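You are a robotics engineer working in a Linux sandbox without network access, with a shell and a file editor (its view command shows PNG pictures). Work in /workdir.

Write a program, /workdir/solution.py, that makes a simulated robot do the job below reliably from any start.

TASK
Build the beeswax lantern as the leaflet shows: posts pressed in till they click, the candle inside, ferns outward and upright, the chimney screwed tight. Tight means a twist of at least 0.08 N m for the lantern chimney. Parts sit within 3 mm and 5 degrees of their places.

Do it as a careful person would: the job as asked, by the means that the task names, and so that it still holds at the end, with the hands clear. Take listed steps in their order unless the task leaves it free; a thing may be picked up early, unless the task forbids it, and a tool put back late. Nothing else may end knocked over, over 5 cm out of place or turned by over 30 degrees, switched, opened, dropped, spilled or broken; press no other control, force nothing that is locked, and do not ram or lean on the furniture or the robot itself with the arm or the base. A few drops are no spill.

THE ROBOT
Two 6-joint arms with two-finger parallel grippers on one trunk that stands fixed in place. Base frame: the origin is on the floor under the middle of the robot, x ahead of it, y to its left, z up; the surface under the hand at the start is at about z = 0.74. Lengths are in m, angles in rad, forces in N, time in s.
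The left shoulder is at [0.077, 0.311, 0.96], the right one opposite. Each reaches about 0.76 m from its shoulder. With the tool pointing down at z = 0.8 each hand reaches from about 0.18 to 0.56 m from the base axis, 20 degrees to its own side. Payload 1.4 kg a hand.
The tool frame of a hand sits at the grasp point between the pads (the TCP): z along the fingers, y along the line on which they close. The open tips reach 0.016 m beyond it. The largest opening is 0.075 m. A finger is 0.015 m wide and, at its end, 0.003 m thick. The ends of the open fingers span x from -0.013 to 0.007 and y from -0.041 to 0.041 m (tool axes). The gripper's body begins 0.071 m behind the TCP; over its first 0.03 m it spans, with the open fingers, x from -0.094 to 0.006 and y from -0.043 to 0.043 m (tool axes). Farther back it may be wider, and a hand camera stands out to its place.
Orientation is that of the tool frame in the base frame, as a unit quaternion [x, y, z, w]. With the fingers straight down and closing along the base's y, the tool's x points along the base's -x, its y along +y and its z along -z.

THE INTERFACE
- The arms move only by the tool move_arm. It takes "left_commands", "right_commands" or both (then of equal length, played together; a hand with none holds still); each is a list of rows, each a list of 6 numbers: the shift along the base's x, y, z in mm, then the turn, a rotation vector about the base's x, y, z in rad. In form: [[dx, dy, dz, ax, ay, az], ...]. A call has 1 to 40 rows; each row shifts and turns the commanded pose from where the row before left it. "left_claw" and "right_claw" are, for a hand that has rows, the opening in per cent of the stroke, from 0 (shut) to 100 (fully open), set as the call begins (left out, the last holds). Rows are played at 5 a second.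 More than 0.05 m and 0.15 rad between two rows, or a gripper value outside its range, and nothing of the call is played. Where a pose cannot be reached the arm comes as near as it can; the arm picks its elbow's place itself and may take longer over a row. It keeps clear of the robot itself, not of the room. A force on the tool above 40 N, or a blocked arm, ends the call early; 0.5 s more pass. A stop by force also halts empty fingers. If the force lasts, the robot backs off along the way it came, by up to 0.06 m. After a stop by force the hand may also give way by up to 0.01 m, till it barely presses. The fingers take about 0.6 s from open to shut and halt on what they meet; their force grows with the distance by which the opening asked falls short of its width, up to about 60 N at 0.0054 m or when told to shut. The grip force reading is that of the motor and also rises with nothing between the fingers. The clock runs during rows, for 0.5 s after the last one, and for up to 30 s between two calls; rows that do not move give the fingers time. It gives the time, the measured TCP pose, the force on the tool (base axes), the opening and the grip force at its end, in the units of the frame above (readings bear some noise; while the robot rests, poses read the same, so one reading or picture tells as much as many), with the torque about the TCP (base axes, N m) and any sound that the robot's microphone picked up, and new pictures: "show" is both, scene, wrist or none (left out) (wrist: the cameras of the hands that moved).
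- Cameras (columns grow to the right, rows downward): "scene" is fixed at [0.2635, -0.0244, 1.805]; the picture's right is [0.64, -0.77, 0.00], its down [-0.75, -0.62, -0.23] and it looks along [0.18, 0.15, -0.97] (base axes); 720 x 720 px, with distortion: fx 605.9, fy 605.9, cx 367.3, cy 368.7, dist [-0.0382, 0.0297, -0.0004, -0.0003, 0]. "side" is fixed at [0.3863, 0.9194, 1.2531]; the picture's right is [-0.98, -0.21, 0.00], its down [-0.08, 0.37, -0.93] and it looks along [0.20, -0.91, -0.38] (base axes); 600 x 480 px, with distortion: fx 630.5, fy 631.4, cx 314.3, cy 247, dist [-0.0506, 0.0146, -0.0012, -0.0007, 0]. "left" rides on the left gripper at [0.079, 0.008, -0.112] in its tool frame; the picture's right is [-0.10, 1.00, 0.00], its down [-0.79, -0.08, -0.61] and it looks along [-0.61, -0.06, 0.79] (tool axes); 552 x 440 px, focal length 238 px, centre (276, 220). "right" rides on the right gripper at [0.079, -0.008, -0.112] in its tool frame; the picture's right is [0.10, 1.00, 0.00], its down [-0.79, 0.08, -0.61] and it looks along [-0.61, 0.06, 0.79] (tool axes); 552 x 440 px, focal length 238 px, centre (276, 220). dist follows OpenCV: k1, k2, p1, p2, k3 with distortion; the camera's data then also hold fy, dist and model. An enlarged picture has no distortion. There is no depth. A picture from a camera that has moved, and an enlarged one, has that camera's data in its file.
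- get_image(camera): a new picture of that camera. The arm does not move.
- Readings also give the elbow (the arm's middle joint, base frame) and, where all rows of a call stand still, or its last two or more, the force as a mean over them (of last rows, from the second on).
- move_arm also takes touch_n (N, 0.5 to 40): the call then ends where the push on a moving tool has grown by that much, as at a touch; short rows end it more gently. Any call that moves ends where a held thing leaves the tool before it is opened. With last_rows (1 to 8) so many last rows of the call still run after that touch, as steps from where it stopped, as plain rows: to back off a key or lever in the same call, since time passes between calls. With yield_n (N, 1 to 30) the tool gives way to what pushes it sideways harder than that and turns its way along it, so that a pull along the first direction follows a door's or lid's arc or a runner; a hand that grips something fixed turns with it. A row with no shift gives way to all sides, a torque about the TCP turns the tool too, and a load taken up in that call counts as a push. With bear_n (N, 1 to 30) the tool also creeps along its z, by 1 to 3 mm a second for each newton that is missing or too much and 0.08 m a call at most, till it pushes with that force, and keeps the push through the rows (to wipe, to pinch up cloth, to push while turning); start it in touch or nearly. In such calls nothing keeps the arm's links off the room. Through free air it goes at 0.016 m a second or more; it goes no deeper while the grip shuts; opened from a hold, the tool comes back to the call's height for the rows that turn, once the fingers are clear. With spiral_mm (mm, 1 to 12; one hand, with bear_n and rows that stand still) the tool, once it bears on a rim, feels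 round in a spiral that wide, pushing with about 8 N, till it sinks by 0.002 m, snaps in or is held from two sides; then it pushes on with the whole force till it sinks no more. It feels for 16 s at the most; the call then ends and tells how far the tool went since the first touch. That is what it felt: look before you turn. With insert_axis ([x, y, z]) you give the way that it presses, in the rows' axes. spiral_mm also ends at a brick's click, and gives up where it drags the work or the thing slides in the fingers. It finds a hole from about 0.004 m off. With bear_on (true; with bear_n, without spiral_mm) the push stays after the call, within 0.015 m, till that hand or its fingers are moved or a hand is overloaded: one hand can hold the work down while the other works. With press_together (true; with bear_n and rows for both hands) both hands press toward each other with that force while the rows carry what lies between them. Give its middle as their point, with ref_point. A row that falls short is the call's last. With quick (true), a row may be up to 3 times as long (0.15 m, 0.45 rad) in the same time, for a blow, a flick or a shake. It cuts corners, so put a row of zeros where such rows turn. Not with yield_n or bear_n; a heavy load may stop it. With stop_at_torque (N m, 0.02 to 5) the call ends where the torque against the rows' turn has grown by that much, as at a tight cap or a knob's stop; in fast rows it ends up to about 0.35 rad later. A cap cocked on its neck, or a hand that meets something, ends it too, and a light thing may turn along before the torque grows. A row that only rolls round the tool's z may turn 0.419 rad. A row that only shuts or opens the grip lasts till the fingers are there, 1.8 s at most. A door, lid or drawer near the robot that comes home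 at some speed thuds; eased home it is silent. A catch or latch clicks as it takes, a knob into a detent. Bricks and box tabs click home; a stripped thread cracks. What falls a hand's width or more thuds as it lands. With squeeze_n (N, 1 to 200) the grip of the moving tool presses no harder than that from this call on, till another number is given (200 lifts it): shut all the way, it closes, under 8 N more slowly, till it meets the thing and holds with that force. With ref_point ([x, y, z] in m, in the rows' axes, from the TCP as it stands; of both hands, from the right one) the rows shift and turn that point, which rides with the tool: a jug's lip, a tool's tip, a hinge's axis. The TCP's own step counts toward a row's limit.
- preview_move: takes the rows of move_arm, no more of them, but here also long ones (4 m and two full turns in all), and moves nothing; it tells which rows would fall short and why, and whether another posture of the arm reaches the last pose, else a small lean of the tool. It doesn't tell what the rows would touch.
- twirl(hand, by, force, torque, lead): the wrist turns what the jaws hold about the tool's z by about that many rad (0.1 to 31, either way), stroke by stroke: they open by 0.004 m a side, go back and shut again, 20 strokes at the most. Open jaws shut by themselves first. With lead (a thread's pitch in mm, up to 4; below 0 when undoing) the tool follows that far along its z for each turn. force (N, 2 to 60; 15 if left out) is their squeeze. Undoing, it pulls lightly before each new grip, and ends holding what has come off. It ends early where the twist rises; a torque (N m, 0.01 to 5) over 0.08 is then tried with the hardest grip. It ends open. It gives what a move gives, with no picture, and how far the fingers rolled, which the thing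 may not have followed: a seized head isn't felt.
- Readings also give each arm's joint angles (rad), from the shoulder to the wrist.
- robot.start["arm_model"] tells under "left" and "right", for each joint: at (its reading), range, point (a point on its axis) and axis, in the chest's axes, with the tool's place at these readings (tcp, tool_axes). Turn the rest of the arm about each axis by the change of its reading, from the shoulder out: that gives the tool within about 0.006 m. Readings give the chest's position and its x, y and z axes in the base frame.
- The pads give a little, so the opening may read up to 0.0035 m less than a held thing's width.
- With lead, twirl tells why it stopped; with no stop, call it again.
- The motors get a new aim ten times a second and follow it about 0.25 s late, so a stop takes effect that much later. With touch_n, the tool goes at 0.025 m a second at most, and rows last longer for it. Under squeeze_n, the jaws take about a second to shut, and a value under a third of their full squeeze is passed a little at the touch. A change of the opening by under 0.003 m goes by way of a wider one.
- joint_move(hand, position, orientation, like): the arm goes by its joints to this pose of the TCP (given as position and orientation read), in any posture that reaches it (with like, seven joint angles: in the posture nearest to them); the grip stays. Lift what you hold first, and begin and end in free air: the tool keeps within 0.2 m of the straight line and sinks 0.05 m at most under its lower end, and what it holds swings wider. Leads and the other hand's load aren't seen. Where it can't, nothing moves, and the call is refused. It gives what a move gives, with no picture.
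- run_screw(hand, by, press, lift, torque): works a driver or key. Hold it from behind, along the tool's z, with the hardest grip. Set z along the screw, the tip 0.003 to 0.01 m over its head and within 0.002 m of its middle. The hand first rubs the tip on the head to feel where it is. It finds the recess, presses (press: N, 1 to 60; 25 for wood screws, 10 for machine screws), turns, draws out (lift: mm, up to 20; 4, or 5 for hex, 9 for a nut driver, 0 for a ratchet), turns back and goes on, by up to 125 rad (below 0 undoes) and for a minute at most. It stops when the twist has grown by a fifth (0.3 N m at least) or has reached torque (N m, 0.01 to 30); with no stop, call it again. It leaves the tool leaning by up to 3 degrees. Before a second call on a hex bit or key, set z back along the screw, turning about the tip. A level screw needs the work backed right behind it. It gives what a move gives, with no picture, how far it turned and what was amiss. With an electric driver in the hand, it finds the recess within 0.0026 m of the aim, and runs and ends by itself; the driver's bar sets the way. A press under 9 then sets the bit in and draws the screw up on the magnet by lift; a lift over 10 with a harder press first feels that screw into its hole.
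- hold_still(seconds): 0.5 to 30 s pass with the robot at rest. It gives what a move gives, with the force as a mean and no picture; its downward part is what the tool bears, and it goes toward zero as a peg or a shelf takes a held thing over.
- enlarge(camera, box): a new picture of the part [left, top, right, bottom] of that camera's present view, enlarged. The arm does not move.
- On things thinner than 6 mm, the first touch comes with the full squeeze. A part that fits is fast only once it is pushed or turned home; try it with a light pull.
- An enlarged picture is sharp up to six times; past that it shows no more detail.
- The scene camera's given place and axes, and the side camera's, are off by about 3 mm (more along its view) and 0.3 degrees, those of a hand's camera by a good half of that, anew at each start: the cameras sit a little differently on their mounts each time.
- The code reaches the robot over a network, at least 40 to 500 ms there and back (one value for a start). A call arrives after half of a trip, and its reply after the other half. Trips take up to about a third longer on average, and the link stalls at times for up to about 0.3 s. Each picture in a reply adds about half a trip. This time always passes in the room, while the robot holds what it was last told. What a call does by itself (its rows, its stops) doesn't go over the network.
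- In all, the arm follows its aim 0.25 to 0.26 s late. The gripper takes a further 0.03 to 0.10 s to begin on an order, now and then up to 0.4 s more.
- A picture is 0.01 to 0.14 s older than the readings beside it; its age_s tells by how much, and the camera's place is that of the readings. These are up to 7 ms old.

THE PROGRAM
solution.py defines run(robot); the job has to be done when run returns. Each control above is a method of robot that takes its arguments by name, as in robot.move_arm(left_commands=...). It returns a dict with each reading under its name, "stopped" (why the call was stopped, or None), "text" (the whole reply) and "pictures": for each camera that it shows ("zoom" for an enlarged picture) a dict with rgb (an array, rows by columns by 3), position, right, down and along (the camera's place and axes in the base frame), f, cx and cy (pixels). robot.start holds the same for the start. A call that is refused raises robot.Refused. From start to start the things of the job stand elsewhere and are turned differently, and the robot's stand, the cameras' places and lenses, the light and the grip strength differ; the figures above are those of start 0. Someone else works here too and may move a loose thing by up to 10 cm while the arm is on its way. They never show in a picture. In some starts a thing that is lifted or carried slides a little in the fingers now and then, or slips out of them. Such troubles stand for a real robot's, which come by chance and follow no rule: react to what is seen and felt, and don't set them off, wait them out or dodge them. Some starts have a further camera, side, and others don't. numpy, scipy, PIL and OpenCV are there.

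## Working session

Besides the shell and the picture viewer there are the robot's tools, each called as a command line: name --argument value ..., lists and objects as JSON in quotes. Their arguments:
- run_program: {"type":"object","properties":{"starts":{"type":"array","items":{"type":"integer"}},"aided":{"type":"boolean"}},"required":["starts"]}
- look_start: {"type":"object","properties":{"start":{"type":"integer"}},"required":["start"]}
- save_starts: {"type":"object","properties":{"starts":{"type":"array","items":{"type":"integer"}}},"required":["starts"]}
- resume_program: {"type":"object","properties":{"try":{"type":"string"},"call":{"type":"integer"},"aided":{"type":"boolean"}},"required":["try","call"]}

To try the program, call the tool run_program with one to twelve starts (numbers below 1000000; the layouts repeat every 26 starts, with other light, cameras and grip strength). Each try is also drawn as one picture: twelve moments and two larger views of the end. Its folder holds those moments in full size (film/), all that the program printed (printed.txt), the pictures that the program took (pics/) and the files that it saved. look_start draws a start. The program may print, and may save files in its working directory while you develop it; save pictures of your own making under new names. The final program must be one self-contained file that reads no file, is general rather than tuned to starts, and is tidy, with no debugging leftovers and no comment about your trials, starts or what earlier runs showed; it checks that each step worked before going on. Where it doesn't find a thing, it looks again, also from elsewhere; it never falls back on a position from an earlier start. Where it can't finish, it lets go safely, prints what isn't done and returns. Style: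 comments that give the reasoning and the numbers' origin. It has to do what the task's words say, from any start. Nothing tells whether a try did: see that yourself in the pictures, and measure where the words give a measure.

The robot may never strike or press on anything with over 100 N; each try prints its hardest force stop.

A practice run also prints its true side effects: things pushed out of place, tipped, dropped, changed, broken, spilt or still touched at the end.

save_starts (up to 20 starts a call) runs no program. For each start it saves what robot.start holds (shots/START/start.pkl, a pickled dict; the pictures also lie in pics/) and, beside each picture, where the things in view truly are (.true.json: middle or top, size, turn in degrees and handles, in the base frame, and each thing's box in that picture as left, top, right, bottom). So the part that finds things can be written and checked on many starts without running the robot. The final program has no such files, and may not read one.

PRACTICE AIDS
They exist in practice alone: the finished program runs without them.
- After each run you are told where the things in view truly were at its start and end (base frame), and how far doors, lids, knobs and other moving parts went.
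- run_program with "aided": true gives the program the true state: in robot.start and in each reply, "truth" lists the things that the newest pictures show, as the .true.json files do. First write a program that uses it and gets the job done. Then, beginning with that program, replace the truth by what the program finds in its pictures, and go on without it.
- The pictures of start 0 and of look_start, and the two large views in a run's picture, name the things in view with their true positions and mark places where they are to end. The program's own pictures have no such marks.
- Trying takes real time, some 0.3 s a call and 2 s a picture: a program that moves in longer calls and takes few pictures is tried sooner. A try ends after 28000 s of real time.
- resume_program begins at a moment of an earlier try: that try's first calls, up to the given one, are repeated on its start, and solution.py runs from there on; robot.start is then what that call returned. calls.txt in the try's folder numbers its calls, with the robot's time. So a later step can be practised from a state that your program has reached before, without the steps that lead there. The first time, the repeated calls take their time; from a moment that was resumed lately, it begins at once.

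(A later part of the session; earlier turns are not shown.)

```bash
cd /workdir && cat src/30_vision.py src/35_survey.py
```

```text
# ---------------------------------------------------------------------------
# Measuring: shapes are fitted to the edges in pictures
# ---------------------------------------------------------------------------
class Frame:
    """A pose in its parent's axes, or in the base frame if it has none."""

    def __init__(self, T, parent=None):
        self.T, self.parent = T.copy(), parent

    def world(self):
        return self.T if self.parent is None else self.parent.world() @ self.T

    def lineage(self):
        return [self] + (self.parent.lineage() if self.parent else [])

    def attach(self, parent):
        """From now on it rides with `parent`."""
        self.T = self.world() if parent is None else inverse(parent.world()) @ self.world()
        self.parent = parent


class Body(Frame):
    """A frame with a shape. `margin` widens it where it hides other things."""
    margin = 0.0005
    doubt = None        # the spread of its pose, till it has been seen from close by

    def __init__(self, kind, T, parent=None, shape=None):
        super().__init__(T, parent)
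        self.kind, self.shape = kind, shape or SHAPES[kind]


BORDER = 121     # px round a picture's edge maps, so that a search may slide past them


class View:
    """A picture and the frame of the camera that took it."""

    def __init__(self, picture, frame):
        self.frame = frame
        self.f, self.cx, self.cy = picture["f"], picture["cx"], picture["cy"]
        image = picture["rgb"]
        if "dist" in picture:
            K = np.array([[self.f, 0, self.cx], [0, picture["fy"], self.cy], [0, 0, 1]])
            ideal = np.array([[self.f, 0, self.cx], [0, self.f, self.cy], [0, 0, 1]])
            image = cv2.undistort(image, K, np.asarray(picture["dist"], float), None, ideal)
        self.image = cv2.GaussianBlur(image.astype(np.float32), (0, 0), 0.7)
        self.height, self.width = image.shape[:2]
        self.maps = {}

    def project(self, points):
        """Pixels and depths of points in the base frame."""
        local = apply(inverse(self.frame.world()), points)
        depth = np.maximum(local[..., 2], 1e-3)
        return local[..., :2] / depth[..., None] * self.f + (self.cx, self.cy), depth

    def on_level(self, pixels, z):
        """Where the rays through these pixels meet the height z."""
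        C = self.frame.world()
        pixels = np.asarray(pixels, float)
        rays = np.concatenate([(pixels - (self.cx, self.cy)) / self.f, np.ones_like(pixels[..., :1])], -1)
        rays = rays @ C[:3, :3].T
        return C[:3, 3] + rays * ((z - C[2, 3]) / rays[..., 2:])

    def inside(self, pixels, margin=3):
        return ((pixels >= margin) & (pixels < (self.width - margin, self.height - margin))).all(-1)

    def edge_maps(self, scale):
        """For eight directions, how clear a colour step across each one the reduced picture has."""
        if scale not in self.maps:
            image = cv2.resize(self.image, None, fx=scale, fy=scale, interpolation=cv2.INTER_AREA)
            gx = cv2.Sobel(image, cv2.CV_32F, 1, 0, scale=1 / 8)
            gy = cv2.Sobel(image, cv2.CV_32F, 0, 1, scale=1 / 8)
            xx, yy, xy = (gx * gx).sum(2), (gy * gy).sum(2), (gx * gy).sum(2)
            total = xx + yy + 1e-6
            contrast = np.sqrt(total) / (image.mean(2) + 25)
            shares = [(math.cos(a) ** 2 * xx + math.sin(a) ** 2 * yy + math.sin(2 * a) * xy) / total
                      for a in np.arange(8) * np.pi / 8]
            maps = np.float32([contrast / (contrast + 0.15) * share ** 4 for share in shares])
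            self.maps = {scale: np.pad(maps, ((0, 0), (BORDER, BORDER), (BORDER, BORDER)), constant_values=maps.mean() * 2)}
        return self.maps[scale]

    def colours(self, pixels):
        """The colours at a two-dimensional array of places (pixel middles lie at .5)."""
        pixels = (pixels - 0.5).astype(np.float32)
        return cv2.remap(self.image, pixels, None, cv2.INTER_LINEAR, borderMode=cv2.BORDER_REPLICATE)


def camera_pose(picture):
    axes = np.column_stack([picture["right"], picture["down"], picture["along"]])
    u, _, vt = np.linalg.svd(axes)
    return pose(u @ vt, picture["position"])


def zoom(robot, camera, pixels, size, least):
    """An enlarged picture that holds the pixels and is at least `least` px wide."""
    size = np.array(size, float)
    low, high = np.clip(pixels.min(0), 0, size), np.clip(pixels.max(0), 0, size)
    half = size / 2 * min(1.0, max(((high - low + 12) / size).max(), least / size[0]))
    middle = np.clip((low + high) / 2, half, size - half)
    box = np.concatenate([middle - half, middle + half]).round().astype(int).tolist()
    return robot.enlarge(camera=camera, box=box)["pictures"]["zoom"]


def unhidden(eye, points, bodies, owner=None):
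    """Which points (base frame) no body hides from the eye."""
    seen = np.ones(len(points), bool)
    for body in bodies:
        back = inverse(body.world())
        local_eye, local = apply(back, eye), apply(back, points)
        # A body's own edges lie on its surface, so it is taken a little smaller.
        grow = -0.0002 if body is owner else body.margin
        for solid in body.shape.solids:
            seen &= ~solid.hides(local_eye, local, grow)
    return seen


class Edges:
    """The edge points of one body that one view should show."""

    def __init__(self, view, body, screens):
        self.view, self.body = view, body
        T, eye = body.world(), view.frame.world()[:3, 3]
        points, tangents, weights = body.shape.edges_from(apply(inverse(T), eye))
        world = apply(T, points)
        pixels, depth = view.project(world)
        # An edge that runs nearly along the line of sight has no direction in the picture.
        across = norm(np.cross(tangents @ T[:3, :3].T, unit(world - eye)), axis=1)
        keep = view.inside(pixels) & (depth > 0.02) & (across > 0.25)
        keep[keep] = unhidden(eye, world[keep], screens, body)
        self.points, self.tangents, self.weights = points[keep], tangents[keep], weights[keep]
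        self.found = self.pixels = self.normals = np.zeros((0, 2))
        self.strength = np.zeros(0)

    def place(self):
        T = self.body.world()
        self.world = apply(T, self.points)
        self.pixels, self.depth = self.view.project(self.world)
        ahead = self.view.project(apply(T, self.points + self.tangents * 1e-4))[0]
        along = unit(ahead - self.pixels)
        self.normals = np.c_[-along[:, 1], along[:, 0]]

    def search(self, reach):
        """Finds for each point the clearest colour step within `reach` (m) across it."""
        self.place()
        window = np.clip(reach * self.view.f / self.depth, 1.2, 30)
        half = int(window.max() * 2) + 4
        offsets = np.arange(-half, half + 1) * 0.5
        along = np.c_[self.normals[:, 1], -self.normals[:, 0]]
        line = self.pixels[:, None] + self.normals[:, None] * offsets[None, :, None]
        profile = sum(self.view.colours(line + along[:, None] * s) for s in (-2, -1, 0, 1, 2)) / 5
        step = norm(profile[:, 2:] - profile[:, :-2], axis=2)
        # A step counts relative to the brightness round it, so that dark parts keep their edges.
        contrast = (step / (profile[:, 1:-1].mean(2) + 25))[:, 1:-1]
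        offsets = offsets[2:-2]
        left, middle, right = step[:, :-2], step[:, 1:-1], step[:, 2:]
        peak = (middle >= left) & (middle > right) & (abs(offsets) <= window[:, None])
        clear = contrast / (contrast + 0.12)
        merit = np.where(peak, clear * np.exp(-0.5 * (offsets / window[:, None] * 1.3) ** 2), 0)
        best, rows = merit.argmax(1), np.arange(len(merit))
        a, b, c = left[rows, best], middle[rows, best], right[rows, best]
        offset = offsets[best] + 0.25 * np.clip((a - c) / np.minimum(a - 2 * b + c, -1e-6), -1, 1)
        self.found = self.pixels + self.normals * offset[:, None]
        self.strength = np.where(merit[rows, best] > 0, np.clip(contrast[rows, best] / 0.1 - 0.25, 0, 1), 0)
        self.window = window

    def misses(self):
        return ((self.found - self.pixels) * self.normals).sum(1)

    def close(self):
        return abs(self.misses()) < np.maximum(0.8, 0.0004 * self.view.f / self.depth)

    def slopes(self, frames):
        """How each point moves across its edge as each free frame is nudged."""
        C = self.view.frame.world()
        flat = (self.pixels - (self.view.cx, self.view.cy)) / self.view.f
        push = np.c_[self.normals, -(self.normals * flat).sum(1)] * (self.view.f / self.depth)[:, None]
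        push = push @ C[:3, :3].T
        J = np.zeros((len(push), 6 * len(frames)))
        for k, frame in enumerate(frames):
            sign = (frame in self.body.lineage()) - (frame in self.view.frame.lineage())
            if sign:
                T = frame.world()
                own = push @ T[:3, :3]
                J[:, 6 * k:6 * k + 6] = sign * np.c_[own, np.cross(apply(inverse(T), self.world), own)]
        return J


def direction_bins(normals):
    return np.round(np.arctan2(normals[:, 1], normals[:, 0]) / (np.pi / 8)).astype(int) % 8


class Fit:
    """Moves frames till the bodies' edges lie on those in the views.

    `free` tells for each frame that may move how sure its present pose is:
    the standard deviations of three shifts and three turns in its own axes,
    or their covariance. `screens` are further bodies that may hide edges.
    """

    def __init__(self, views, bodies, screens, free):
        self.views, self.bodies = list(views), list(bodies)
        self.screens = self.bodies + [s for s in screens if s not in self.bodies]
        self.frames = list(free)
        self.spreads = [np.diag(np.square(s)) if np.ndim(s) == 1 else s for s in free.values()]
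        self.expected = [f.T for f in self.frames]
        self.prior = block_diag(*[np.linalg.inv(s) for s in self.spreads])
        self.information = self.prior
        self.sets = []

    def visible(self, views, bodies):
        sets = [Edges(view, body, self.screens) for view in views for body in bodies]
        return [edges for edges in sets if len(edges.points)]

    def refine(self, reaches=(0.004, 0.0025, 0.0015, 0.001, 0.0007)):
        """Gauss-Newton steps, with the edges sought within an ever shorter reach (m)."""
        for stage, reach in enumerate(reaches):
            if stage % 2 == 0:
                self.sets = self.visible(self.views, self.bodies)
            for edges in self.sets:
                edges.search(reach)
            for _ in range(3):
                H, g = self.prior, -self.prior @ np.concatenate([self.change(f) for f in self.frames])
                for edges in self.sets:
                    edges.place()
                    miss = edges.misses()
                    # Cauchy weights drop the points that caught a foreign edge.
                    weight = edges.weights * edges.strength / (1 + (miss / (0.35 * edges.window)) ** 2)
                    # Errors along one edge go together, so a point counts as if 1 px off.
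                    weight = weight / np.maximum(1.0, 0.3 * edges.window) ** 2
                    J = edges.slopes(self.frames)
                    H = H + J.T @ (J * weight[:, None])
                    g = g + J.T @ (miss * weight)
                self.information = H
                for frame, step in zip(self.frames, np.linalg.solve(H, g).reshape(-1, 6)):
                    frame.T = frame.T @ nudge(step)
        for edges in self.sets:
            edges.place()
        return self

    def change(self, frame):
        return step_of(inverse(self.expected[self.frames.index(frame)]) @ frame.T)

    def doubt(self, frame):
        k = 6 * self.frames.index(frame)
        return np.linalg.inv(self.information)[k:k + 6, k:k + 6]

    def undo(self):
        for frame, T in zip(self.frames, self.expected):
            frame.T = T

    def support(self, bodies=None, level=False):
        """The share of the expected edge points (or of those on level edges) that were found, and their number."""
        hits = total = 0.0
        for edges in self.sets:
            if edges.body in (bodies or self.bodies):
                weights = edges.weights * (1 - level * abs(edges.tangents[:, 2]))
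                hits += (weights * edges.strength * edges.close()).sum()
                total += weights.sum()
        return hits / max(total, 1e-9), total

    def seek(self, frame, bodies, tries, grain):
        """Likely poses of a frame that is too far off for `refine`, best first.

        Poses are drawn from the frame's spread. Each one's edges are slid across
        the first view, reduced to `grain` m a pixel, to where they match best.
        """
        view, start, spread = self.views[0], frame.T, self.spreads[self.frames.index(frame)]
        sets = self.visible([view], bodies)
        if not sets:
            return [start]
        for edges in sets:
            edges.place()
        scale = min(1.0, math.ceil(np.median(np.concatenate([e.depth for e in sets])) / view.f / grain * 20) / 20)
        root, prior = np.linalg.cholesky(spread), np.linalg.inv(spread)
        sway = np.concatenate([norm(e.slopes([frame]) @ root, axis=1) for e in sets])
        reach = int(np.clip(2.5 * np.percentile(sway, 80) * scale, 3, BORDER // 2))
        windows = np.lib.stride_tricks.sliding_window_view(view.edge_maps(scale), (2 * reach + 1,) * 2, axis=(1, 2))
        weights = np.concatenate([e.weights for e in sets]).astype(np.float32)
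        home = np.vstack([e.pixels for e in sets]).mean(0)
        chance = np.random.default_rng(0)
        chosen = chance.permutation(len(weights))[:400]
        found = []
        for attempt in range(tries):
            drawn = root @ chance.normal(size=6) * (attempt > 0)
            frame.T = start @ nudge(drawn)
            for edges in sets:
                edges.place()
            pixels, normals = np.vstack([e.pixels for e in sets]), np.vstack([e.normals for e in sets])
            recentre = home - pixels.mean(0)
            corner = np.floor((pixels[chosen] + recentre) * scale).astype(int) + BORDER - reach
            corner = np.clip(corner, 0, np.array(windows.shape[2:0:-1]) - 1)
            score = np.tensordot(weights[chosen], windows[direction_bins(normals[chosen]), corner[:, 1], corner[:, 0]], 1)
            row, column = np.unravel_index(score.argmax(), score.shape)
            slide = recentre + (np.array([column, row]) - reach) / scale
            # The pose that the spread makes likeliest among those that slide the edges so.
            J = np.vstack([e.slopes([frame]) for e in sets]) * scale * 0.3
            change = np.linalg.solve(J.T @ J + prior, J.T @ (normals @ slide) * scale * 0.3 - prior @ drawn)
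            found.append((score.max(), (pixels.mean(0) + slide) * scale, frame.T @ nudge(change)))
        frame.T = start
        found.sort(key=lambda item: -item[0])
        best = []
        for item in found:
            if len(best) < 3 and item[0] >= 0.8 * found[0][0] and all(norm(item[1] - b[1]) > 2.5 for b in best):
                best.append(item)
        return [item[2] for item in best]

    def locate(self, frame, tries=30, grain=0.001):
        """Seeks a frame, refines from each likely pose and keeps the best outcome."""
        before = [f.T for f in self.frames]
        moving = [b for b in self.bodies if (frame in b.lineage()) != (frame in self.views[0].frame.lineage())]
        outcomes = []
        for guess in self.seek(frame, moving, tries, grain):
            for f, T in zip(self.frames, before):
                f.T = T
            frame.T = guess
            share, count = self.refine().support(moving)
            outcomes.append((share * count, self.sets, self.information, [f.T for f in self.frames]))
        _, self.sets, self.information, poses = max(outcomes, key=lambda outcome: outcome[0])
        for f, T in zip(self.frames, poses):
            f.T = T
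        for edges in self.sets:
            edges.place()
        return self


# ---------------------------------------------------------------------------
# Finding things on the table
# ---------------------------------------------------------------------------
# A colour's tint is its log red/green, log blue/green and log green, less those
# of the table top; that takes out the light's strength and the camera's cast.
WOOD, SLATE, WALNUT = (0, 0, 0), (-0.41, 0.43, -0.53), (-0.08, 0.19, -0.67)
PINE, WAX, BRASS = (-0.19, 0.10, 0.07), (-0.13, -0.28, 0.14), (-0.08, -0.47, 0)
PINK, PAPER = (0.06, 0.45, 0.02), (-0.31, 0.35, 0.55)
TINT_SPREAD = (0.07, 0.09, 0.45)

# What gives a thing away: its tints, and the height and radius of their patch.
CUES = {"base": ([SLATE], BASE_HEIGHT, 0.07), "roof": ([WALNUT], 0.012, 0.065),
        "candle": ([PINK], CANDLE_HEIGHT, 0.018), "chimney": ([BRASS], 0.035, 0.024),
        "pane holder": ([WAX, PINE], 0.05, 0.075), "post holder": ([PINE, WALNUT], 0.025, 0.075),
        "roof rest": ([PINE], 0.012, 0.05)}
PITCH = {"post holder": (0.048, 0, 0), "pane holder": (0, 0.04, 0)}     # from slot to slot
SYMMETRY = {"base": 4, "post": 4, "pane": 1, "roof": 4, "candle": 36, "chimney": 36,
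            "pane holder": 2, "post holder": 2, "roof rest": 2}


def surveyed(thing):
    """The spread of a pose found from afar. The roof may lie tilted on its rest."""
    return (0.004, 0.004, 0.005, 0.06, 0.06, 0.04) if thing.kind == "roof" else (0.004, 0.004, 0.0002, 0.002, 0.002, 0.04)


def tints(colours):
    red, green, blue = np.moveaxis(np.log(colours + 8), -1, 0)
    return np.stack([red - green, blue - green, green], -1)


class Chart:
    """A view redrawn from straight above, on a grid over the table."""
    GRID = 0.004
    PLACES = np.stack(np.meshgrid(np.arange(0.16, 1.04, GRID), np.arange(-0.66, 0.66, GRID), indexing="ij"), -1)

    def __init__(self, view):
        self.view = view
        level, shown = self.level(0)
        # The table top fills most of the space ahead of the robot.
        ahead = shown & (abs(self.PLACES - (0.5, 0)) < (0.2, 0.5)).all(-1)
        self.table = np.median(level[ahead], 0) if ahead.any() else np.zeros(3)

    def level(self, height):
        pixels, depth = self.view.project(np.dstack([self.PLACES, np.full(self.PLACES.shape[:2], TABLE + height)]))
        return tints(self.view.colours(np.clip(pixels, -9, 9999))), self.view.inside(pixels) & (depth > 0.02)

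    def likeness(self, tint, height):
        level, shown = self.level(height)
        return np.float32(np.exp(-0.5 * (((level - self.table - tint) / TINT_SPREAD) ** 2).sum(-1)) * shown)

    def offsets(self, reach):
        steps = np.arange(-round(reach / self.GRID), round(reach / self.GRID) + 1) * self.GRID
        return np.stack(np.meshgrid(steps, steps, indexing="ij"), -1)

    @staticmethod
    def mean_over(values, region):
        return cv2.filter2D(values, -1, np.float32(region / region.sum()), borderType=cv2.BORDER_CONSTANT)

    def spots(self, colours, height, radius, taken):
        """The likeliest places of a round patch, leaving out what the bodies in `taken` cover."""
        likeness = np.max([self.likeness(tint, height) for tint in colours], 0)
        cells = np.nonzero(likeness > 0.05)
        pixels = self.view.project(np.c_[self.PLACES[cells], np.full(len(cells[0]), TABLE + height)])[0]
        likeness[cells] *= unhidden(self.view.frame.world()[:3, 3], self.view.on_level(pixels, TABLE), taken)
        distance = norm(self.offsets(radius * 1.6), axis=-1)
        score = self.mean_over(likeness, distance < radius) - self.mean_over(likeness, abs(distance / radius - 1.4) < 0.2)
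        found = []
        while len(found) < 4 and score.max() > max([0.04] + [0.4 * s for s, _ in found]):
            found.append((score.max(), self.PLACES[np.unravel_index(score.argmax(), score.shape)]))
            score[norm(self.PLACES - found[-1][1], axis=-1) < radius] = 0
        return [place for _, place in found]

    def leaflet(self):
        """The pose of the leaflet's lower edge: paper behind it, table top before it and at its ends."""
        paper, wood = self.likeness(PAPER, 0), self.likeness(WOOD, 0)
        best = (0.7, None)
        for yaw in np.arange(-45, 46, 2.5) * DEG:
            back, along = np.moveaxis(self.offsets(0.25) @ rot_z(yaw)[:2, :2], -1, 0)
            sheet, ends = abs(along) < 0.21, abs(abs(along) - 0.225) < 0.015
            score = (self.mean_over(paper - wood, sheet & (abs(back - 0.025) < 0.025))
                     + self.mean_over(wood - paper, sheet & (abs(back + 0.012) < 0.012))
                     + self.mean_over(wood - paper, ends & (abs(back - 0.015) < 0.015)) / 2)
            if score.max() > best[0]:
                best = (score.max(), standing(*self.PLACES[np.unravel_index(score.argmax(), score.shape)], yaw))
        return best[1]

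    def front_edge(self):
        """The least x from which the table top is seen to go on."""
        middle = abs(self.PLACES[0, :, 1]) < 0.4
        wooden = (self.likeness(WOOD, 0)[:, middle] > 0.4).mean(1) > 0.35
        return self.PLACES[np.convolve(wooden, np.ones(4), "valid").argmax(), 0, 0]

    def match(self, thing, family, others, T, spread, tries):
        """How well the view shows a thing near a pose, and at which."""
        thing.T = T
        share, count = Fit([self.view], family, others, {thing: spread}).locate(thing, tries, 0.002).support()
        return share * min(1, count / 40), thing.T

    def find(self, thing, family, others):
        """Puts a thing, with what rides on it, where the view shows it best; returns how well it does."""
        before, options = thing.T, [(0.0, thing.T)]
        period = 2 * np.pi / (SYMMETRY[thing.kind] if len(family) in (1, 5) else 1)
        for member in family:
            if member.kind in CUES:
                colours, height, radius = CUES[member.kind]
                spread = (radius / 5, radius / 5, 0.0002, 0.002, 0.002, 0.06)
                for place in self.spots(colours, height + member.world()[2, 3] - TABLE, radius, others):
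                    # Of turns that look alike, the one nearest to the last known is taken.
                    for turn in wrap(np.arange(0, period - 0.01, 10 * DEG), period):
                        T = standing(*place, yaw_of(before) + turn, before[2, 3])
                        options.append(self.match(thing, family, others, T, spread, 1))
                    if max(score for score, _ in options) > 0.7:
                        break
        score, thing.T = max(options, key=lambda option: option[0])
        if score:
            # A holder matches nearly as well one slot farther on.
            slots = {tuple(np.multiply(PITCH.get(thing.kind, (0, 0, 0)), k)) for k in (-1, 0, 1)}
            poses = [thing.T @ shift(*slot) for slot in slots]
            options = [self.match(thing, family, others, T, surveyed(thing), 12) for T in poses]
            score, thing.T = max(options, key=lambda option: option[0])
        return score
```

```bash
cd /workdir && cat src/40_hand.py src/50_paths.py
```

```text
# ---------------------------------------------------------------------------
# A hand: where it truly is, and how to move it finely
# ---------------------------------------------------------------------------
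class Trouble(Exception):
    """A step did not work."""


class Calibration:
    """A Kalman filter on what sets the true hand apart from its readings.

    The state holds six joint offsets, the shift and tilt of the arm's foot,
    four joints' give under their load, a shift at the tool, and a small rest
    that holds only near the present posture.
    """
    SPREAD = np.array([0.003, 0.008, 0.008, 0.035, 0.03, 0.03] + [0.01, 0.01, 0.007] + [0.011] * 3
                      + [0.0006, 0.0006, 0.003, 0.003] + [0.0015] * 3 + [0.0008] * 3 + [0.003] * 3)
    GIVE = np.array([0.0007, 0.0003, 0.003, 0.002])     # rad per N m at joints 2 to 5
    PLAY = np.array([0.0023, 0, 0, 0, 0.0008, 0.0005])  # joints whose weight does not take up their play

    def __init__(self, name):
        self.name = name
        self.state = np.zeros(len(self.SPREAD))
        self.state[12:16] = self.GIVE
        self.doubt = np.diag(self.SPREAD ** 2)
        self.slack = np.zeros(6)

    def terms(self, q):
        T, points, axes = chain(self.name, q)
        back = T[:3, :3].T
        J = block_diag(back, back) @ jacobian(self.name, q)
        masses = [(1.2, (points[1] + points[2]) / 2, 2), (1.2, (points[2] + points[3]) / 2, 3),
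                  (0.85, points[4], 5), (0.7, apply(T, (-0.04, 0, -0.11)), 6)]
        load = [sum(np.cross(at - points[j], (0, 0, -9.81 * kg)) @ axes[j] for kg, at, joints in masses if joints > j)
                for j in range(1, 5)]
        lever = np.cross(np.eye(3), T[:3, 3] - (0.42, 0.1 * SIDE[self.name], 0.85)).T
        foot = np.block([[back, back @ lever], [np.zeros((3, 3)), back]])
        return np.hstack([J, foot, J[:, 1:5] * load, np.eye(6)[:, :3], np.eye(6)]), J

    def slack_after(self, turn):
        return np.clip(self.slack - turn, -self.PLAY, self.PLAY)

    def moved(self, turn):
        """The joints turned: the play is taken up, and the local rest fades."""
        self.slack = self.slack_after(turn)
        stays = math.exp(-norm(turn) / 0.5)
        self.state[-6:] *= stays
        self.doubt[-6:] *= stays
        self.doubt[:, -6:] *= stays
        self.doubt[-6:, -6:] += np.diag(self.SPREAD[-6:] ** 2) * (1 - stays ** 2)

    def error(self, q, slack):
        X, J = self.terms(q)
        return X @ self.state + J @ slack

    def spread(self, q):
        X = self.terms(q)[0]
        return X @ self.doubt @ X.T

    def learn(self, q, error, doubt):
        """Takes over an error measured by a fit that began from this filter's own guess."""
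        self.doubt[-6:, -6:] += np.diag(self.SPREAD[-6:] ** 2) * 0.2
        X = self.terms(q)[0]
        S = X @ self.doubt @ X.T
        gain = self.doubt @ X.T @ np.linalg.inv(S)
        self.state += gain @ (error - self.error(q, self.slack))
        self.doubt -= gain @ (S - doubt) @ gain.T


class Hand(Body):
    """A hand as a body at its true pose, with its readings and its command."""
    margin = 0.002
    # The joints' stiffness (N m/rad: torque over deflection in the readings), how far
    # friction holds each behind its command, and how much that lag scatters (rad).
    STIFFNESS = np.array([80.0, 80.0, 80.0, 10.0, 10.0, 10.0])
    LAG = np.array([0.003, 0.0105, 0.0055, 0.0035, 0.0047, 0.004])
    JERK = np.array([0.0015, 0.003, 0.0023, 0.002, 0.0017, 0.002])

    def __init__(self, robot, name):
        super().__init__("hand", np.eye(4), shape=PALM)
        self.robot, self.name = robot, name
        self.calibration = Calibration(name)
        self.q = None
        self.held = self.grip = self.span = None      # the part in the fingers, how it is held, and their opening on it
        self.clicked = False
        self.note(robot.start)
        self.regain_command()
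        self.misplaced = []
        # The camera's place on the hand, as its data give it.
        turn = {"left": (-0.4958, -0.5467, 1.6017), "right": (-0.5336, -0.4831, 1.4159)}[name]
        self.camera = Frame(pose(rotation(turn), (0.079, 0.0077 * SIDE[name], -0.1123)), self)

    def note(self, reply):
        self.reply = reply
        self.opening = reply[self.name + "_gripper_width"]
        self.shape = gripper_shape(self.opening)
        self.force = np.array(reply[self.name + "_wrist_force"])
        # A post snaps into its socket and pops out of it.
        heard = " ".join(line for line in reply["text"].splitlines() if line.startswith("heard"))
        self.clicked = "snap" in heard or self.clicked and "pop" not in heard
        # The joint angles are the finest reading of the pose; the third of the seven is a dummy.
        self.note_joints(np.delete(reply[self.name + "_joint angles"], 2))

    def note_joints(self, q):
        if self.q is not None:
            self.calibration.moved(q - self.q)
        self.q, self.read = q, forward(self.name, q)
        self.T = self.read @ nudge(self.calibration.error(q, self.calibration.slack))

    def hold(self, thing, grip):
        thing.attach(self)
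        self.held, self.grip, self.span, self.clicked = thing, grip, self.opening, False

    def release(self):
        thing, self.held = self.held, None
        if thing:
            thing.attach(None)
        return thing

    def spread(self):
        return self.calibration.spread(self.q)

    def learn(self, fit):
        self.calibration.learn(self.q, step_of(inverse(self.read) @ self.T), fit.doubt(self))

    def joints_for(self, T):
        """What the joints will read when the hand is truly at T, and the reach to spare."""
        read = T
        for _ in range(2):
            q = solve_joints(self.name, read)[0]
            read = T @ inverse(nudge(self.calibration.error(q, self.calibration.slack_after(q - self.q))))
        return solve_joints(self.name, read)

    def ease(self, T):
        """How far a true pose lies inside the arm's range; see `ease_of`."""
        return ease_of(*self.joints_for(T))

    def view(self, points=None, least=100):
        """A picture from this hand's camera: all of it, or enlarged round the points."""
        if points is None:
            picture = self.robot.get_image(camera=self.name)["pictures"][self.name]
        else:
            local = apply(inverse(self.camera.world()), points)
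            pixels = local[:, :2] / np.maximum(local[:, 2:], 0.02) * 238 + (276, 220)
            picture = zoom(self.robot, self.name, pixels, (552, 440), least)
        # The camera's data carry the readings to a further decimal, apart from a constant shift.
        C = camera_pose(picture)
        self.misplaced.append(C[:3, 3] - (self.read @ self.camera.T)[:3, 3])
        C[:3, 3] -= np.mean(self.misplaced, 0)
        self.note_joints(solve_joints(self.name, C @ inverse(self.camera.T))[0])
        return View(picture, self.camera)

    def play(self, path, claw=None, **options):
        """Plays commanded joint angles, one set a row; False if the call was stopped."""
        rows = [self.command]
        for B in [forward(self.name, within_range(q)) for q in path]:
            distance, angle = gap(rows[-1], B)
            # A row may span 0.05 m and 0.15 rad at the most.
            count, A = max(1, math.ceil(max(distance / 0.045, angle / 0.14))), rows[-1]
            rows += [between(A, B, (k + 1) / count) for k in range(count)]
        for first in range(1, len(rows), 40):
            call = {self.name + "_commands": [self.row_to(T) for T in rows[first:first + 40]], **options}
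            if claw is not None:
                call[self.name + "_claw"] = float(np.clip(claw / FULL_OPENING * 100, 0, 100))
            self.note(self.robot.move_arm(**call))
            halted = self.reply["stopped"] or "out of reach" in self.reply["text"]
            if halted:
                self.regain_command()
            if self.held and self.opening < 0.6 * self.span:
                raise Trouble("the %s slipped out of the fingers" % self.release().kind)
            if halted:
                return False
        return True

    def row_to(self, T):
        """The next row. The robot counts in tenths of a mm, so the command is kept as it is rounded."""
        way = (T[:3, 3] - self.command[:3, 3]).round(4)
        turn = rotation_vector(T[:3, :3] @ self.command[:3, :3].T).round(4)
        self.command = pose(rotation(turn) @ self.command[:3, :3], self.command[:3, 3] + way)
        return [*(way * 1000).tolist(), *turn.tolist()]

    def regain_command(self):
        """Rows add to the last command, which no reading tells; a move to a given pose sets it anew."""
        reply, self.command = self.reply, self.read
        try:
            self.note(self.robot.joint_move(hand=self.name, position=self.read[:3, 3].tolist(),
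                                            orientation=Rotation.from_matrix(self.read[:3, :3]).as_quat().tolist(),
                                            like=np.insert(self.q, 2, 0).tolist()))
        except self.robot.Refused:
            pass    # The robot puts the command of a stopped call close to the measured pose.
        self.reply = reply

    def aim(self):
        return solve_joints(self.name, self.command)[0]

    def wait(self, rows=2, **options):
        return self.play([self.aim()] * rows, **options)

    def follow(self, path, **options):
        """Goes through joint angles, with each joint's command ahead by its friction's lag."""
        path = np.array([self.q] + list(path))
        lead, rows = np.clip(self.aim() - self.q, -self.LAG, self.LAG), []
        for step, q in zip(np.diff(path, axis=0), path[1:]):
            # A joint that hardly moves keeps its lead; one that moves needs all of it.
            lead = np.clip(lead + step * 6, -self.LAG, self.LAG)
            rows.append(q + lead)
        return self.play(rows + rows[-1:], **options)

    def glide(self, T, step=0.006, **options):
        """A straight move to a true pose, by `step` m a row."""
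        distance, angle = gap(self.T, T)
        count = max(1, math.ceil(max(distance, angle * 0.2) / step))
        return self.follow([self.joints_for(between(self.T, T, (k + 1) / count))[0] for k in range(count)], **options)

    def steer(self, frame, goal, tolerance, tries=10):
        """Brings a frame that rides with the hand to within `tolerance` (goal's axes) of a pose.

        Each joint that is moved lands a little at random, so only those are moved
        whose gain is worth more than their scatter.
        """
        scale = block_diag(goal[:3, :3].T, goal[:3, :3].T) / np.array(tolerance)[:, None]
        for attempt in range(tries + 1):
            now = frame.world()
            error = scale @ np.concatenate([goal[:3, 3] - now[:3, 3], rotation_vector(goal[:3, :3] @ now[:3, :3].T)])
            if abs(error).max() < 1 or attempt == tries:
                break
            J = jacobian(self.name, self.q)
            J[:3] += np.cross(J[3:].T, now[:3, 3] - self.read[:3, 3]).T
            J = scale @ J
            scatter = norm(J, axis=0) ** 2 * self.JERK ** 2
            options = []
            for used in itertools.product((0, 1), repeat=6):
                if any(used):
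                    A = J * used
                    turn = np.linalg.solve(A.T @ A + np.eye(6) * 400, A.T @ error)
                    options.append((norm(A @ turn - error) ** 2 + 0.5 * scatter @ used, turn))
            turn = min(options, key=lambda option: option[0])[1]
            way, lead = np.sign(turn), self.aim() - self.q
            # A joint that sticks though it has its usual lead keeps what it has.
            lead = np.where(way == 0, lead * 0.5, way * np.maximum(self.LAG, way * lead))
            if not self.play([self.q + turn + lead] * 2):
                return False
        return abs(error).max() < 1

    def yielding(self, q, force, point, torque=0.0):
        """The command that presses with `force` at a point (base frame) while the joints stay at q."""
        T = forward(self.name, q)
        wrench = np.concatenate([force, np.cross(point - T[:3, 3], force) + torque])
        return q + jacobian(self.name, q).T @ wrench / self.STIFFNESS


# ---------------------------------------------------------------------------
# Keeping clear of things
# ---------------------------------------------------------------------------
class Obstacles:
    """The bounds of some bodies, and the table."""

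    def __init__(self, bodies, table=True):
        bounds = [(body.world() @ B, half) for body in bodies for B, half in body.shape.bounds]
        if table:
            bounds.append((shift(0.5, 0, TABLE - 0.5), (2, 2, 0.5)))
        poses = np.array([T for T, _ in bounds])
        self.middles, self.axes = poses[:, :3, 3], poses[:, :3, :3]
        self.halves = np.array([half for _, half in bounds])

    def distances(self, points, far=0.05):
        """Each point's distance from the nearest bound (below 0 inside), up to `far`."""
        middle = (points.min(0) + points.max(0)) / 2
        off = abs(np.einsum("sji,sj->si", self.axes, middle - self.middles)) - self.halves
        near = norm(np.maximum(off, 0), axis=1) < norm(points - middle, axis=1).max() + far
        if not near.any():
            return np.full(len(points), far)
        off = abs((points[None] - self.middles[near, None]) @ self.axes[near]) - self.halves[near, None]
        outside = np.sqrt(np.square(np.maximum(off, 0)).sum(2))
        return np.minimum((outside + np.minimum(off.max(2), 0)).min(0), far)

    def clearance(self, T, skin):
        return self.distances(apply(T, skin)).min()


def arm_body(hand, q=None):
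    """A hand's upper arm, forearm and wrist as a body; the links are about 0.07 m thick."""
    joints = chain(hand.name, hand.q if q is None else q)[1][1:5]
    shape = Shape()
    for a, b in zip(joints, joints[1:]):
        along = unit(b - a)
        across = unit(np.cross(along, (0.3, 1, 0.1)))
        T = pose(np.column_stack([along, across, np.cross(along, across)]), a)
        extent = (-0.04, norm(b - a) + 0.04), span(0, 0.04), span(0, 0.04)
        shape.bound(*extent, T)
        shape.solids.append(block(*extent).moved(T))
    return Body("arm", np.eye(4), shape=shape)


def arm_clearance(name, q, obstacles, skin):
    """How far the forearm stays from the obstacles, and the hand's skin (base frame) from its own upper arm."""
    joints = chain(name, q)[1]
    forearm = joints[2] + np.outer((0.3, 0.55, 0.8, 1.0), joints[3] - joints[2])
    upper_arm = joints[1] + np.outer(np.linspace(0, 1, 7), joints[2] - joints[1])
    return min(obstacles.distances(forearm, 0.1).min() - 0.045, norm(skin[::6, None] - upper_arm, axis=2).min() - 0.05)


class Route:
    """Finds joint angles that lead a hand, and what it holds, round the obstacles."""
    WANTED = 0.025          # room for the arm's trailing and for a held thing's sway
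    NEEDED = 0.012
    PACE = np.array([1.6, 1.6, 1.6, 1.2, 1.0, 0.8])     # how much each joint's turn moves the hand

    def __init__(self, hand, obstacles, skin):
        self.name, self.obstacles = hand.name, obstacles
        self.skin = apply(inverse(hand.read) @ hand.T, skin)

    def clearance(self, q):
        skin = apply(forward(self.name, q), self.skin)
        return min(self.obstacles.distances(skin).min(), arm_clearance(self.name, q, self.obstacles, skin))

    def steps(self, corners, pace):
        path = []
        for a, b in zip(corners, corners[1:]):
            count = max(1, math.ceil(abs((b - a) * self.PACE).max() / pace))
            path += [a + (b - a) * (k + 1) / count for k in range(count)]
        return path

    def cost(self, corners, limit):
        """Length plus crowding, and the least clearance."""
        total, least = sum(abs((b - a) * self.PACE).max() for a, b in zip(corners, corners[1:])), 1.0
        for q in self.steps(corners, 0.06):
            if total > limit:
                break
            room = self.clearance(q)
            least = min(least, room)
            total += max(0.0, 1 - room / self.WANTED) ** 2 * 3
        return total, least

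    def raised(self, q, height):
        """The posture with the wrist higher, drawn in where the arm is too short for that."""
        T = forward(self.name, q)
        inward = np.append(unit(shoulder(self.name)[:2] - T[:2, 3]), 0)
        for pull in np.arange(0, 0.3, 0.01):
            higher, spare = solve_joints(self.name, shift(*(UPRIGHT * height + inward * pull)) @ T)
            if spare > 0.005:
                return np.clip(higher, JOINT_LOW + 0.05, JOINT_HIGH - 0.05)
        return q

    def find(self, start, end):
        """The corners of a path, or None. Detours are tried first, then varied at random."""
        needed = min(self.NEEDED, self.clearance(start) - 0.002, self.clearance(end) - 0.002)
        best, cost, least = None, np.inf, -1.0
        for up, down in [(0, 0), (0.05, 0.05), (0.11, 0.11), (0.11, 0), (0, 0.11), (0.17, 0.17)]:
            corners = [start, self.raised(start, up), self.raised(end, down), end]
            outcome = self.cost(corners, cost)
            if outcome[0] < cost:
                best, (cost, least) = corners, outcome
        chance = np.random.default_rng(0)
        for attempt in range(400):
            if least >= needed:
                return best
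            corners = list(best)
            k = 1 + attempt % 2
            varied = corners[k] + chance.normal(size=6) / self.PACE * chance.choice((0.08, 0.2, 0.4))
            corners[k] = np.clip(varied, JOINT_LOW + 0.05, JOINT_HIGH - 0.05)
            corners[k][2] = max(corners[k][2], FOREARM_BEND + 0.2)
            outcome = self.cost(corners, cost)
            if outcome[0] < cost:
                best, (cost, least) = corners, outcome
        return best if least > min(needed, 0.006) else None
```

```bash
cd /workdir && sed -n 1,270p src/70_work.py
```

```text
# ---------------------------------------------------------------------------
# Handling things
# ---------------------------------------------------------------------------
# How well a pose is known, as standard deviations of shifts (m) and turns (rad).
RESTING = (0.001, 0.001, 0.0002, 0.002, 0.002, 0.01)        # a thing on the table, seen before
NUDGED = (0.012, 0.012, 0.0005, 0.004, 0.004, 0.1)          # one that may have been pushed
IN_SLOT = {"post": (0.0007, 0.0007, 0.0003, 0.015, 0.015, 0.015),       # a part in its holder,
           "pane": (0.0015, 0.0005, 0.0003, 0.04, 0.003, 0.008)}        # where it has room to lean
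IN_HAND = (0.003, 0.001, 0.005, 0.003, 0.035, 0.003)        # a gripped part (tool axes), which may slide along the pads
GRASP_TOLERANCE = (0.0012, 0.0008, 0.0015, 0.02, 0.02, 0.02)
FOUND = 0.4         # the share of a thing's edges that a picture must show; a true match has 0.6 to 0.95
AWKWARD = 2.0       # a way to carry a thing that costs more than this is avoided; see `Bench.strain`
DOWN = -UPRIGHT


def up(T, height):
    return shift(z=height) @ T


def corners_of(body):
    signs = np.array(list(itertools.product((-1, 1), repeat=3)))
    return np.vstack([apply(body.world() @ B, half * signs) for B, half in body.shape.bounds])


def turns(count):
    return [pose(rot_z(2 * np.pi * k / count)) for k in range(count)]


def cheapest(options):
    """Of tuples that begin with a cost, the one with the least."""
    return min(options, key=lambda option: option[0], default=(np.inf,))


def between_pads(part, across=IN_HAND[1]):
    """Lays a held part's y along the tool's, as the pads do, and gives the spread of its pose."""
    y = part.T[:3, 1] * np.sign(part.T[1, 1])
    part.T = pose(rotation(np.cross(y, (0, 1, 0)))) @ part.T
    back = part.T[:3, :3].T
    carry = np.block([[back, back @ np.cross(np.eye(3), part.T[:3, 3]).T], [np.zeros((3, 3)), back]])
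    return carry @ np.diag(np.square([IN_HAND[0], across, *IN_HAND[2:]])) @ carry.T


def tool_at(point, tilt, heading=0.0, pad=(0, 0, 0)):
    """The tool's pose that brings `pad` (tool axes) to a point; angles in degrees."""
    R = tool_axes(heading * DEG, tilt * DEG)
    return pose(R, point - R @ pad)


class Grip:
    """A way to hold a part: the tool's pose in the part's axes, and what goes with it.

    `dip` is how far the hand comes straight down onto the grip, `rise` how far it
    then lifts, and `cost` how much less this grip is liked than the best one.
    """

    def __init__(self, tool, width, opening, dip, rise, cost=0.0):
        self.tool, self.width, self.opening = tool, width, opening
        self.dip, self.rise, self.cost = dip, rise, cost
        self.release = min(opening, width + 0.009)


class Seat(Frame):
    """Where a part may go; `cost` tells how much less it is liked than the best place."""

    def __init__(self, T, parent, cost=0.0):
        super().__init__(T, parent)
        self.cost = cost


class Bench:
    """The two hands and the things on the table; seeing them, and moving among them."""

    def __init__(self, robot):
        self.robot = robot
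        self.hands = [Hand(robot, name) for name in SIDE]
        self.things = [Body("trunk", np.eye(4))]
        self.front_edge = None
        self.lookout = None

    def other(self, hand):
        return self.hands[hand is self.hands[0]]

    def nearest_hand(self, thing):
        return min(self.hands, key=lambda hand: norm(shoulder(hand.name) - thing.world()[:3, 3]))

    def all(self, kind):
        return [thing for thing in self.things if thing.kind == kind]

    def family(self, body):
        """A body with all that rides on it."""
        return [thing for thing in self.things if body in thing.lineage()]

    def apart_from(self, *frames):
        return [thing for thing in self.things if not set(frames) & set(thing.lineage())]

    def limbs(self):
        return self.hands + [arm_body(hand) for hand in self.hands]

    def screens(self):
        return self.things + self.limbs()

    def skin(self, hand, opening=0.0):
        """Points all over a hand, opened at least so wide, and over what it holds (tool axes)."""
        skin = gripper_skin(max(hand.opening, opening))
        return np.vstack([skin, apply(hand.held.T, hand.held.shape.skin())]) if hand.held else skin

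    def park(self, hand, swing=65):
        """Off to its side, where the arm hides nothing from the scene camera."""
        s, self.lookout = SIDE[hand.name], None
        T = shift(*shoulder(hand.name)) @ pose(rot_z(s * swing * DEG)) @ pose(tool_axes(0, 10 * DEG), (0.25, 0, 0.06))
        if gap(hand.T, T)[0] > 0.04:
            self.travel(hand, T)

    def travel(self, hand, T, claw=None):
        """Through free air to a true pose."""
        other = self.other(hand)
        if Obstacles(self.apart_from(hand)).clearance(hand.T, self.skin(hand)) < 0.004:
            self.withdraw(hand)
        route = Route(hand, Obstacles(self.apart_from(hand) + [other, arm_body(other)]), self.skin(hand, claw or 0))
        corners = route.find(hand.q, within_range(hand.joints_for(T)[0]))
        if corners is None:
            raise Trouble("no free way for the %s hand" % hand.name)
        # The arm trails its command by a quarter second, so it goes slowly where it is near things.
        path, last, pace = [], hand.q, 0.03
        for q in route.steps(corners, 0.012):
            if abs((q - last) * Route.PACE).max() > pace:
                path.append(q)
                last, pace = q, np.interp(route.clearance(q), (0.015, 0.05), (0.03, 0.1))
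        if not hand.follow(path + corners[-1:], claw=claw):
            raise Trouble("the %s hand was stopped on its way" % hand.name)

    def withdraw(self, hand):
        """Straight up, till the hand and what it holds are clear of all else."""
        obstacles, skin, height = Obstacles(self.apart_from(hand)), self.skin(hand), 0.0
        while obstacles.clearance(up(hand.T, height), skin) < 0.025 and hand.ease(up(hand.T, height + 0.01)) > 0 and height < 0.16:
            height += 0.01
        if height:
            hand.glide(up(hand.T, height), step=0.004)

    def strain(self, hand, T, heights, skin, obstacles, spare=0.0):
        """How awkward it is to be at these heights above T, the last of them 0; infinite if it can't be done."""
        ease = 1.0
        for height in heights:
            q, reach = hand.joints_for(up(T, height))
            ease = min(ease, ease_of(q, reach))
            if ease < 0.025:
                return np.inf
        room = min(obstacles.clearance(T, skin), apply(T, PALM_SKIN)[:, 2].min() - TABLE,
                   arm_clearance(hand.name, q, obstacles, apply(T, skin))) - spare
        if room < 0.001:
            return np.inf
        return max(0, 1 - ease / 0.3) ** 2 + max(0, 1 - room / 0.012) ** 2 + 0.05 * q[5] ** 2

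    def vantage(self, eye, T, points, owner, screens, facing=0.0):
        """Takes an empty hand to where its camera sees the points round T; False if there is no such place.

        `facing` is the cosine that the line of sight should have with T's y axis.
        """
        target, options = T[:3, 3], []
        for heading, tilt, distance, aside in itertools.product(range(-105, 106, 15), (20, 35, 50, 65),
                                                                (0.13, 0.19, 0.26), (0, -0.45, 0.45)):
            # Beyond the fingertips, a little toward the camera's side, the view is free.
            spot = (0.015, aside * (distance + 0.11), distance)
            place = tool_at(target, tilt, bearing(eye.name, target) / DEG + heading, spot)
            lens = (place @ eye.camera.T)[:3, 3]
            slant = max(0, facing - abs(unit(lens - target) @ T[:3, 1]))
            options.append((4 * distance + 0.4 * abs(aside) + 6 * slant ** 2, place, lens))
        obstacles, skin, best = Obstacles(screens), gripper_skin(FULL_OPENING), (np.inf,)
        for cost, place, lens in sorted(options, key=lambda option: option[0]):
            if cost < best[0]:
                cost += self.strain(eye, place, (0,), skin, obstacles, spare=0.025)
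            if cost < best[0]:
                best = cheapest([best, (cost + 3 * (1 - unhidden(lens, points, screens, owner).mean()), place)])
        if len(best) > 1:
            self.travel(eye, best[1], claw=FULL_OPENING)
        return len(best) > 1

    def overviews(self):
        """Views of the table, each from elsewhere or with the arms elsewhere."""
        cameras = [name for name in ("scene", "side") if name in self.robot.start["pictures"]]
        for swing in (65, 105):
            for hand in self.hands:
                self.park(hand, swing)
            for name in cameras:
                picture = self.robot.get_image(camera=name)["pictures"][name]
                yield View(picture, Frame(camera_pose(picture)))
        for hand, swing in itertools.product(self.hands, (-30, 20)):
            if not hand.held:
                turn = pose(rot_z(SIDE[hand.name] * swing * DEG), shoulder(hand.name))
                self.travel(hand, turn @ pose(tool_axes(0, 5 * DEG), (0.25, 0, 0.1)), claw=FULL_OPENING)
                yield hand.view()
                self.park(hand)

    def survey(self):
        """Checks that each loose thing is in its place, and seeks those that are not."""
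        sought = [thing for thing in self.things if thing.parent is None and thing.kind in CUES]
        for view in self.overviews():
            chart = Chart(view)
            if self.front_edge is None:
                self.front_edge = chart.front_edge()
            if not self.all("leaflet"):
                self.things += [Body("leaflet", T) for T in [chart.leaflet()] if T is not None]
            for search in (False, True):
                for thing in list(sought):
                    family, others, before = self.family(thing), self.apart_from(*sought) + self.limbs(), thing.T
                    if search:
                        score = chart.find(thing, family, others)
                    else:
                        score = chart.match(thing, family, self.screens(), before, surveyed(thing), 12)[0] - 0.15
                    # The grain of the table top matches the rest's few thin bars more easily.
                    score -= 0.2 * (thing.kind == "roof rest")
                    distance, angle = gap(before, thing.T)
                    # What a hand's camera has measured from close by is finer than this view.
                    if score < FOUND or distance < 0.008 and angle < 0.1:
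                        thing.T = before
                    if score >= FOUND:
                        thing.doubt = surveyed(thing)
                        sought.remove(thing)
            # The roof may hide its rest altogether, and an empty holder is of no more use.
            sought_parts = [thing for thing in sought if thing.kind in GRIPS or len(self.family(thing)) > 1]
            if not sought_parts:
                return
        raise Trouble("the %s is nowhere to be seen" % sought_parts[0].kind)

    def look(self, hand, thing):
        """Measures how the hand stands to a thing, and corrects both."""
        root = thing.lineage()[-1]
        views = [hand.view(), hand.view(corners_of(thing))]
        loose = {part: IN_SLOT[part.kind] for part in self.family(root) if part is not root and root.kind in PITCH}
        best = (np.inf,)
        for doubt, frame in ((root.doubt, hand), (root.doubt, root), (NUDGED, root)):
            fit = Fit(views, self.family(root), self.screens(), {hand: hand.spread(), root: doubt, **loose}).locate(frame)
            for part in loose:
                if fit.support([part])[0] < 0.6 and fit.support([part])[1] > 20:
                    fit.locate(part)
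            share = min(fit.support([thing])[0], fit.support()[0])
            if -share < best[0] - 0.08:
                best = (-share, fit, [frame.T for frame in fit.frames])
            fit.undo()
            if share > 0.7:
                break
        _, fit, poses = best
        if -best[0] < FOUND:
            raise Trouble("the %s is not where it was" % thing.kind)
        for frame, T in zip(fit.frames, poses):
            frame.T = T
        hand.learn(fit)
        root.doubt = fit.doubt(root) + np.diag(np.square(RESTING))

    def inspect(self, hand, thing, **how):
        """Takes an empty hand to where it sees a thing, and looks at it."""
        other, points = self.other(hand), apply(thing.world(), thing.shape.points[::3])
        T = pose(thing.world()[:3, :3], corners_of(thing).mean(0))
        if not self.vantage(hand, T, points, thing, self.things + [other, arm_body(other)], **how):
            raise Trouble("there is no place from which to see the %s" % thing.kind)
        self.look(hand, thing)


class Handling(Bench):
    """Taking, carrying, dragging and inserting."""

    def choose(self, thing, grips, seats, height):
        """The easiest way to carry a thing to a seat, which it enters from `height` above.

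        Returns its cost, the hand, the grip, the turn of the thing's axes (one
        that its symmetry allows) to which the grip refers, and the seat.
        """
        obstacles = Obstacles(self.apart_from(thing), table=False)
        symmetry, best = turns(SYMMETRY[thing.kind]), (np.inf,)
        held = thing.parent in self.hands
```

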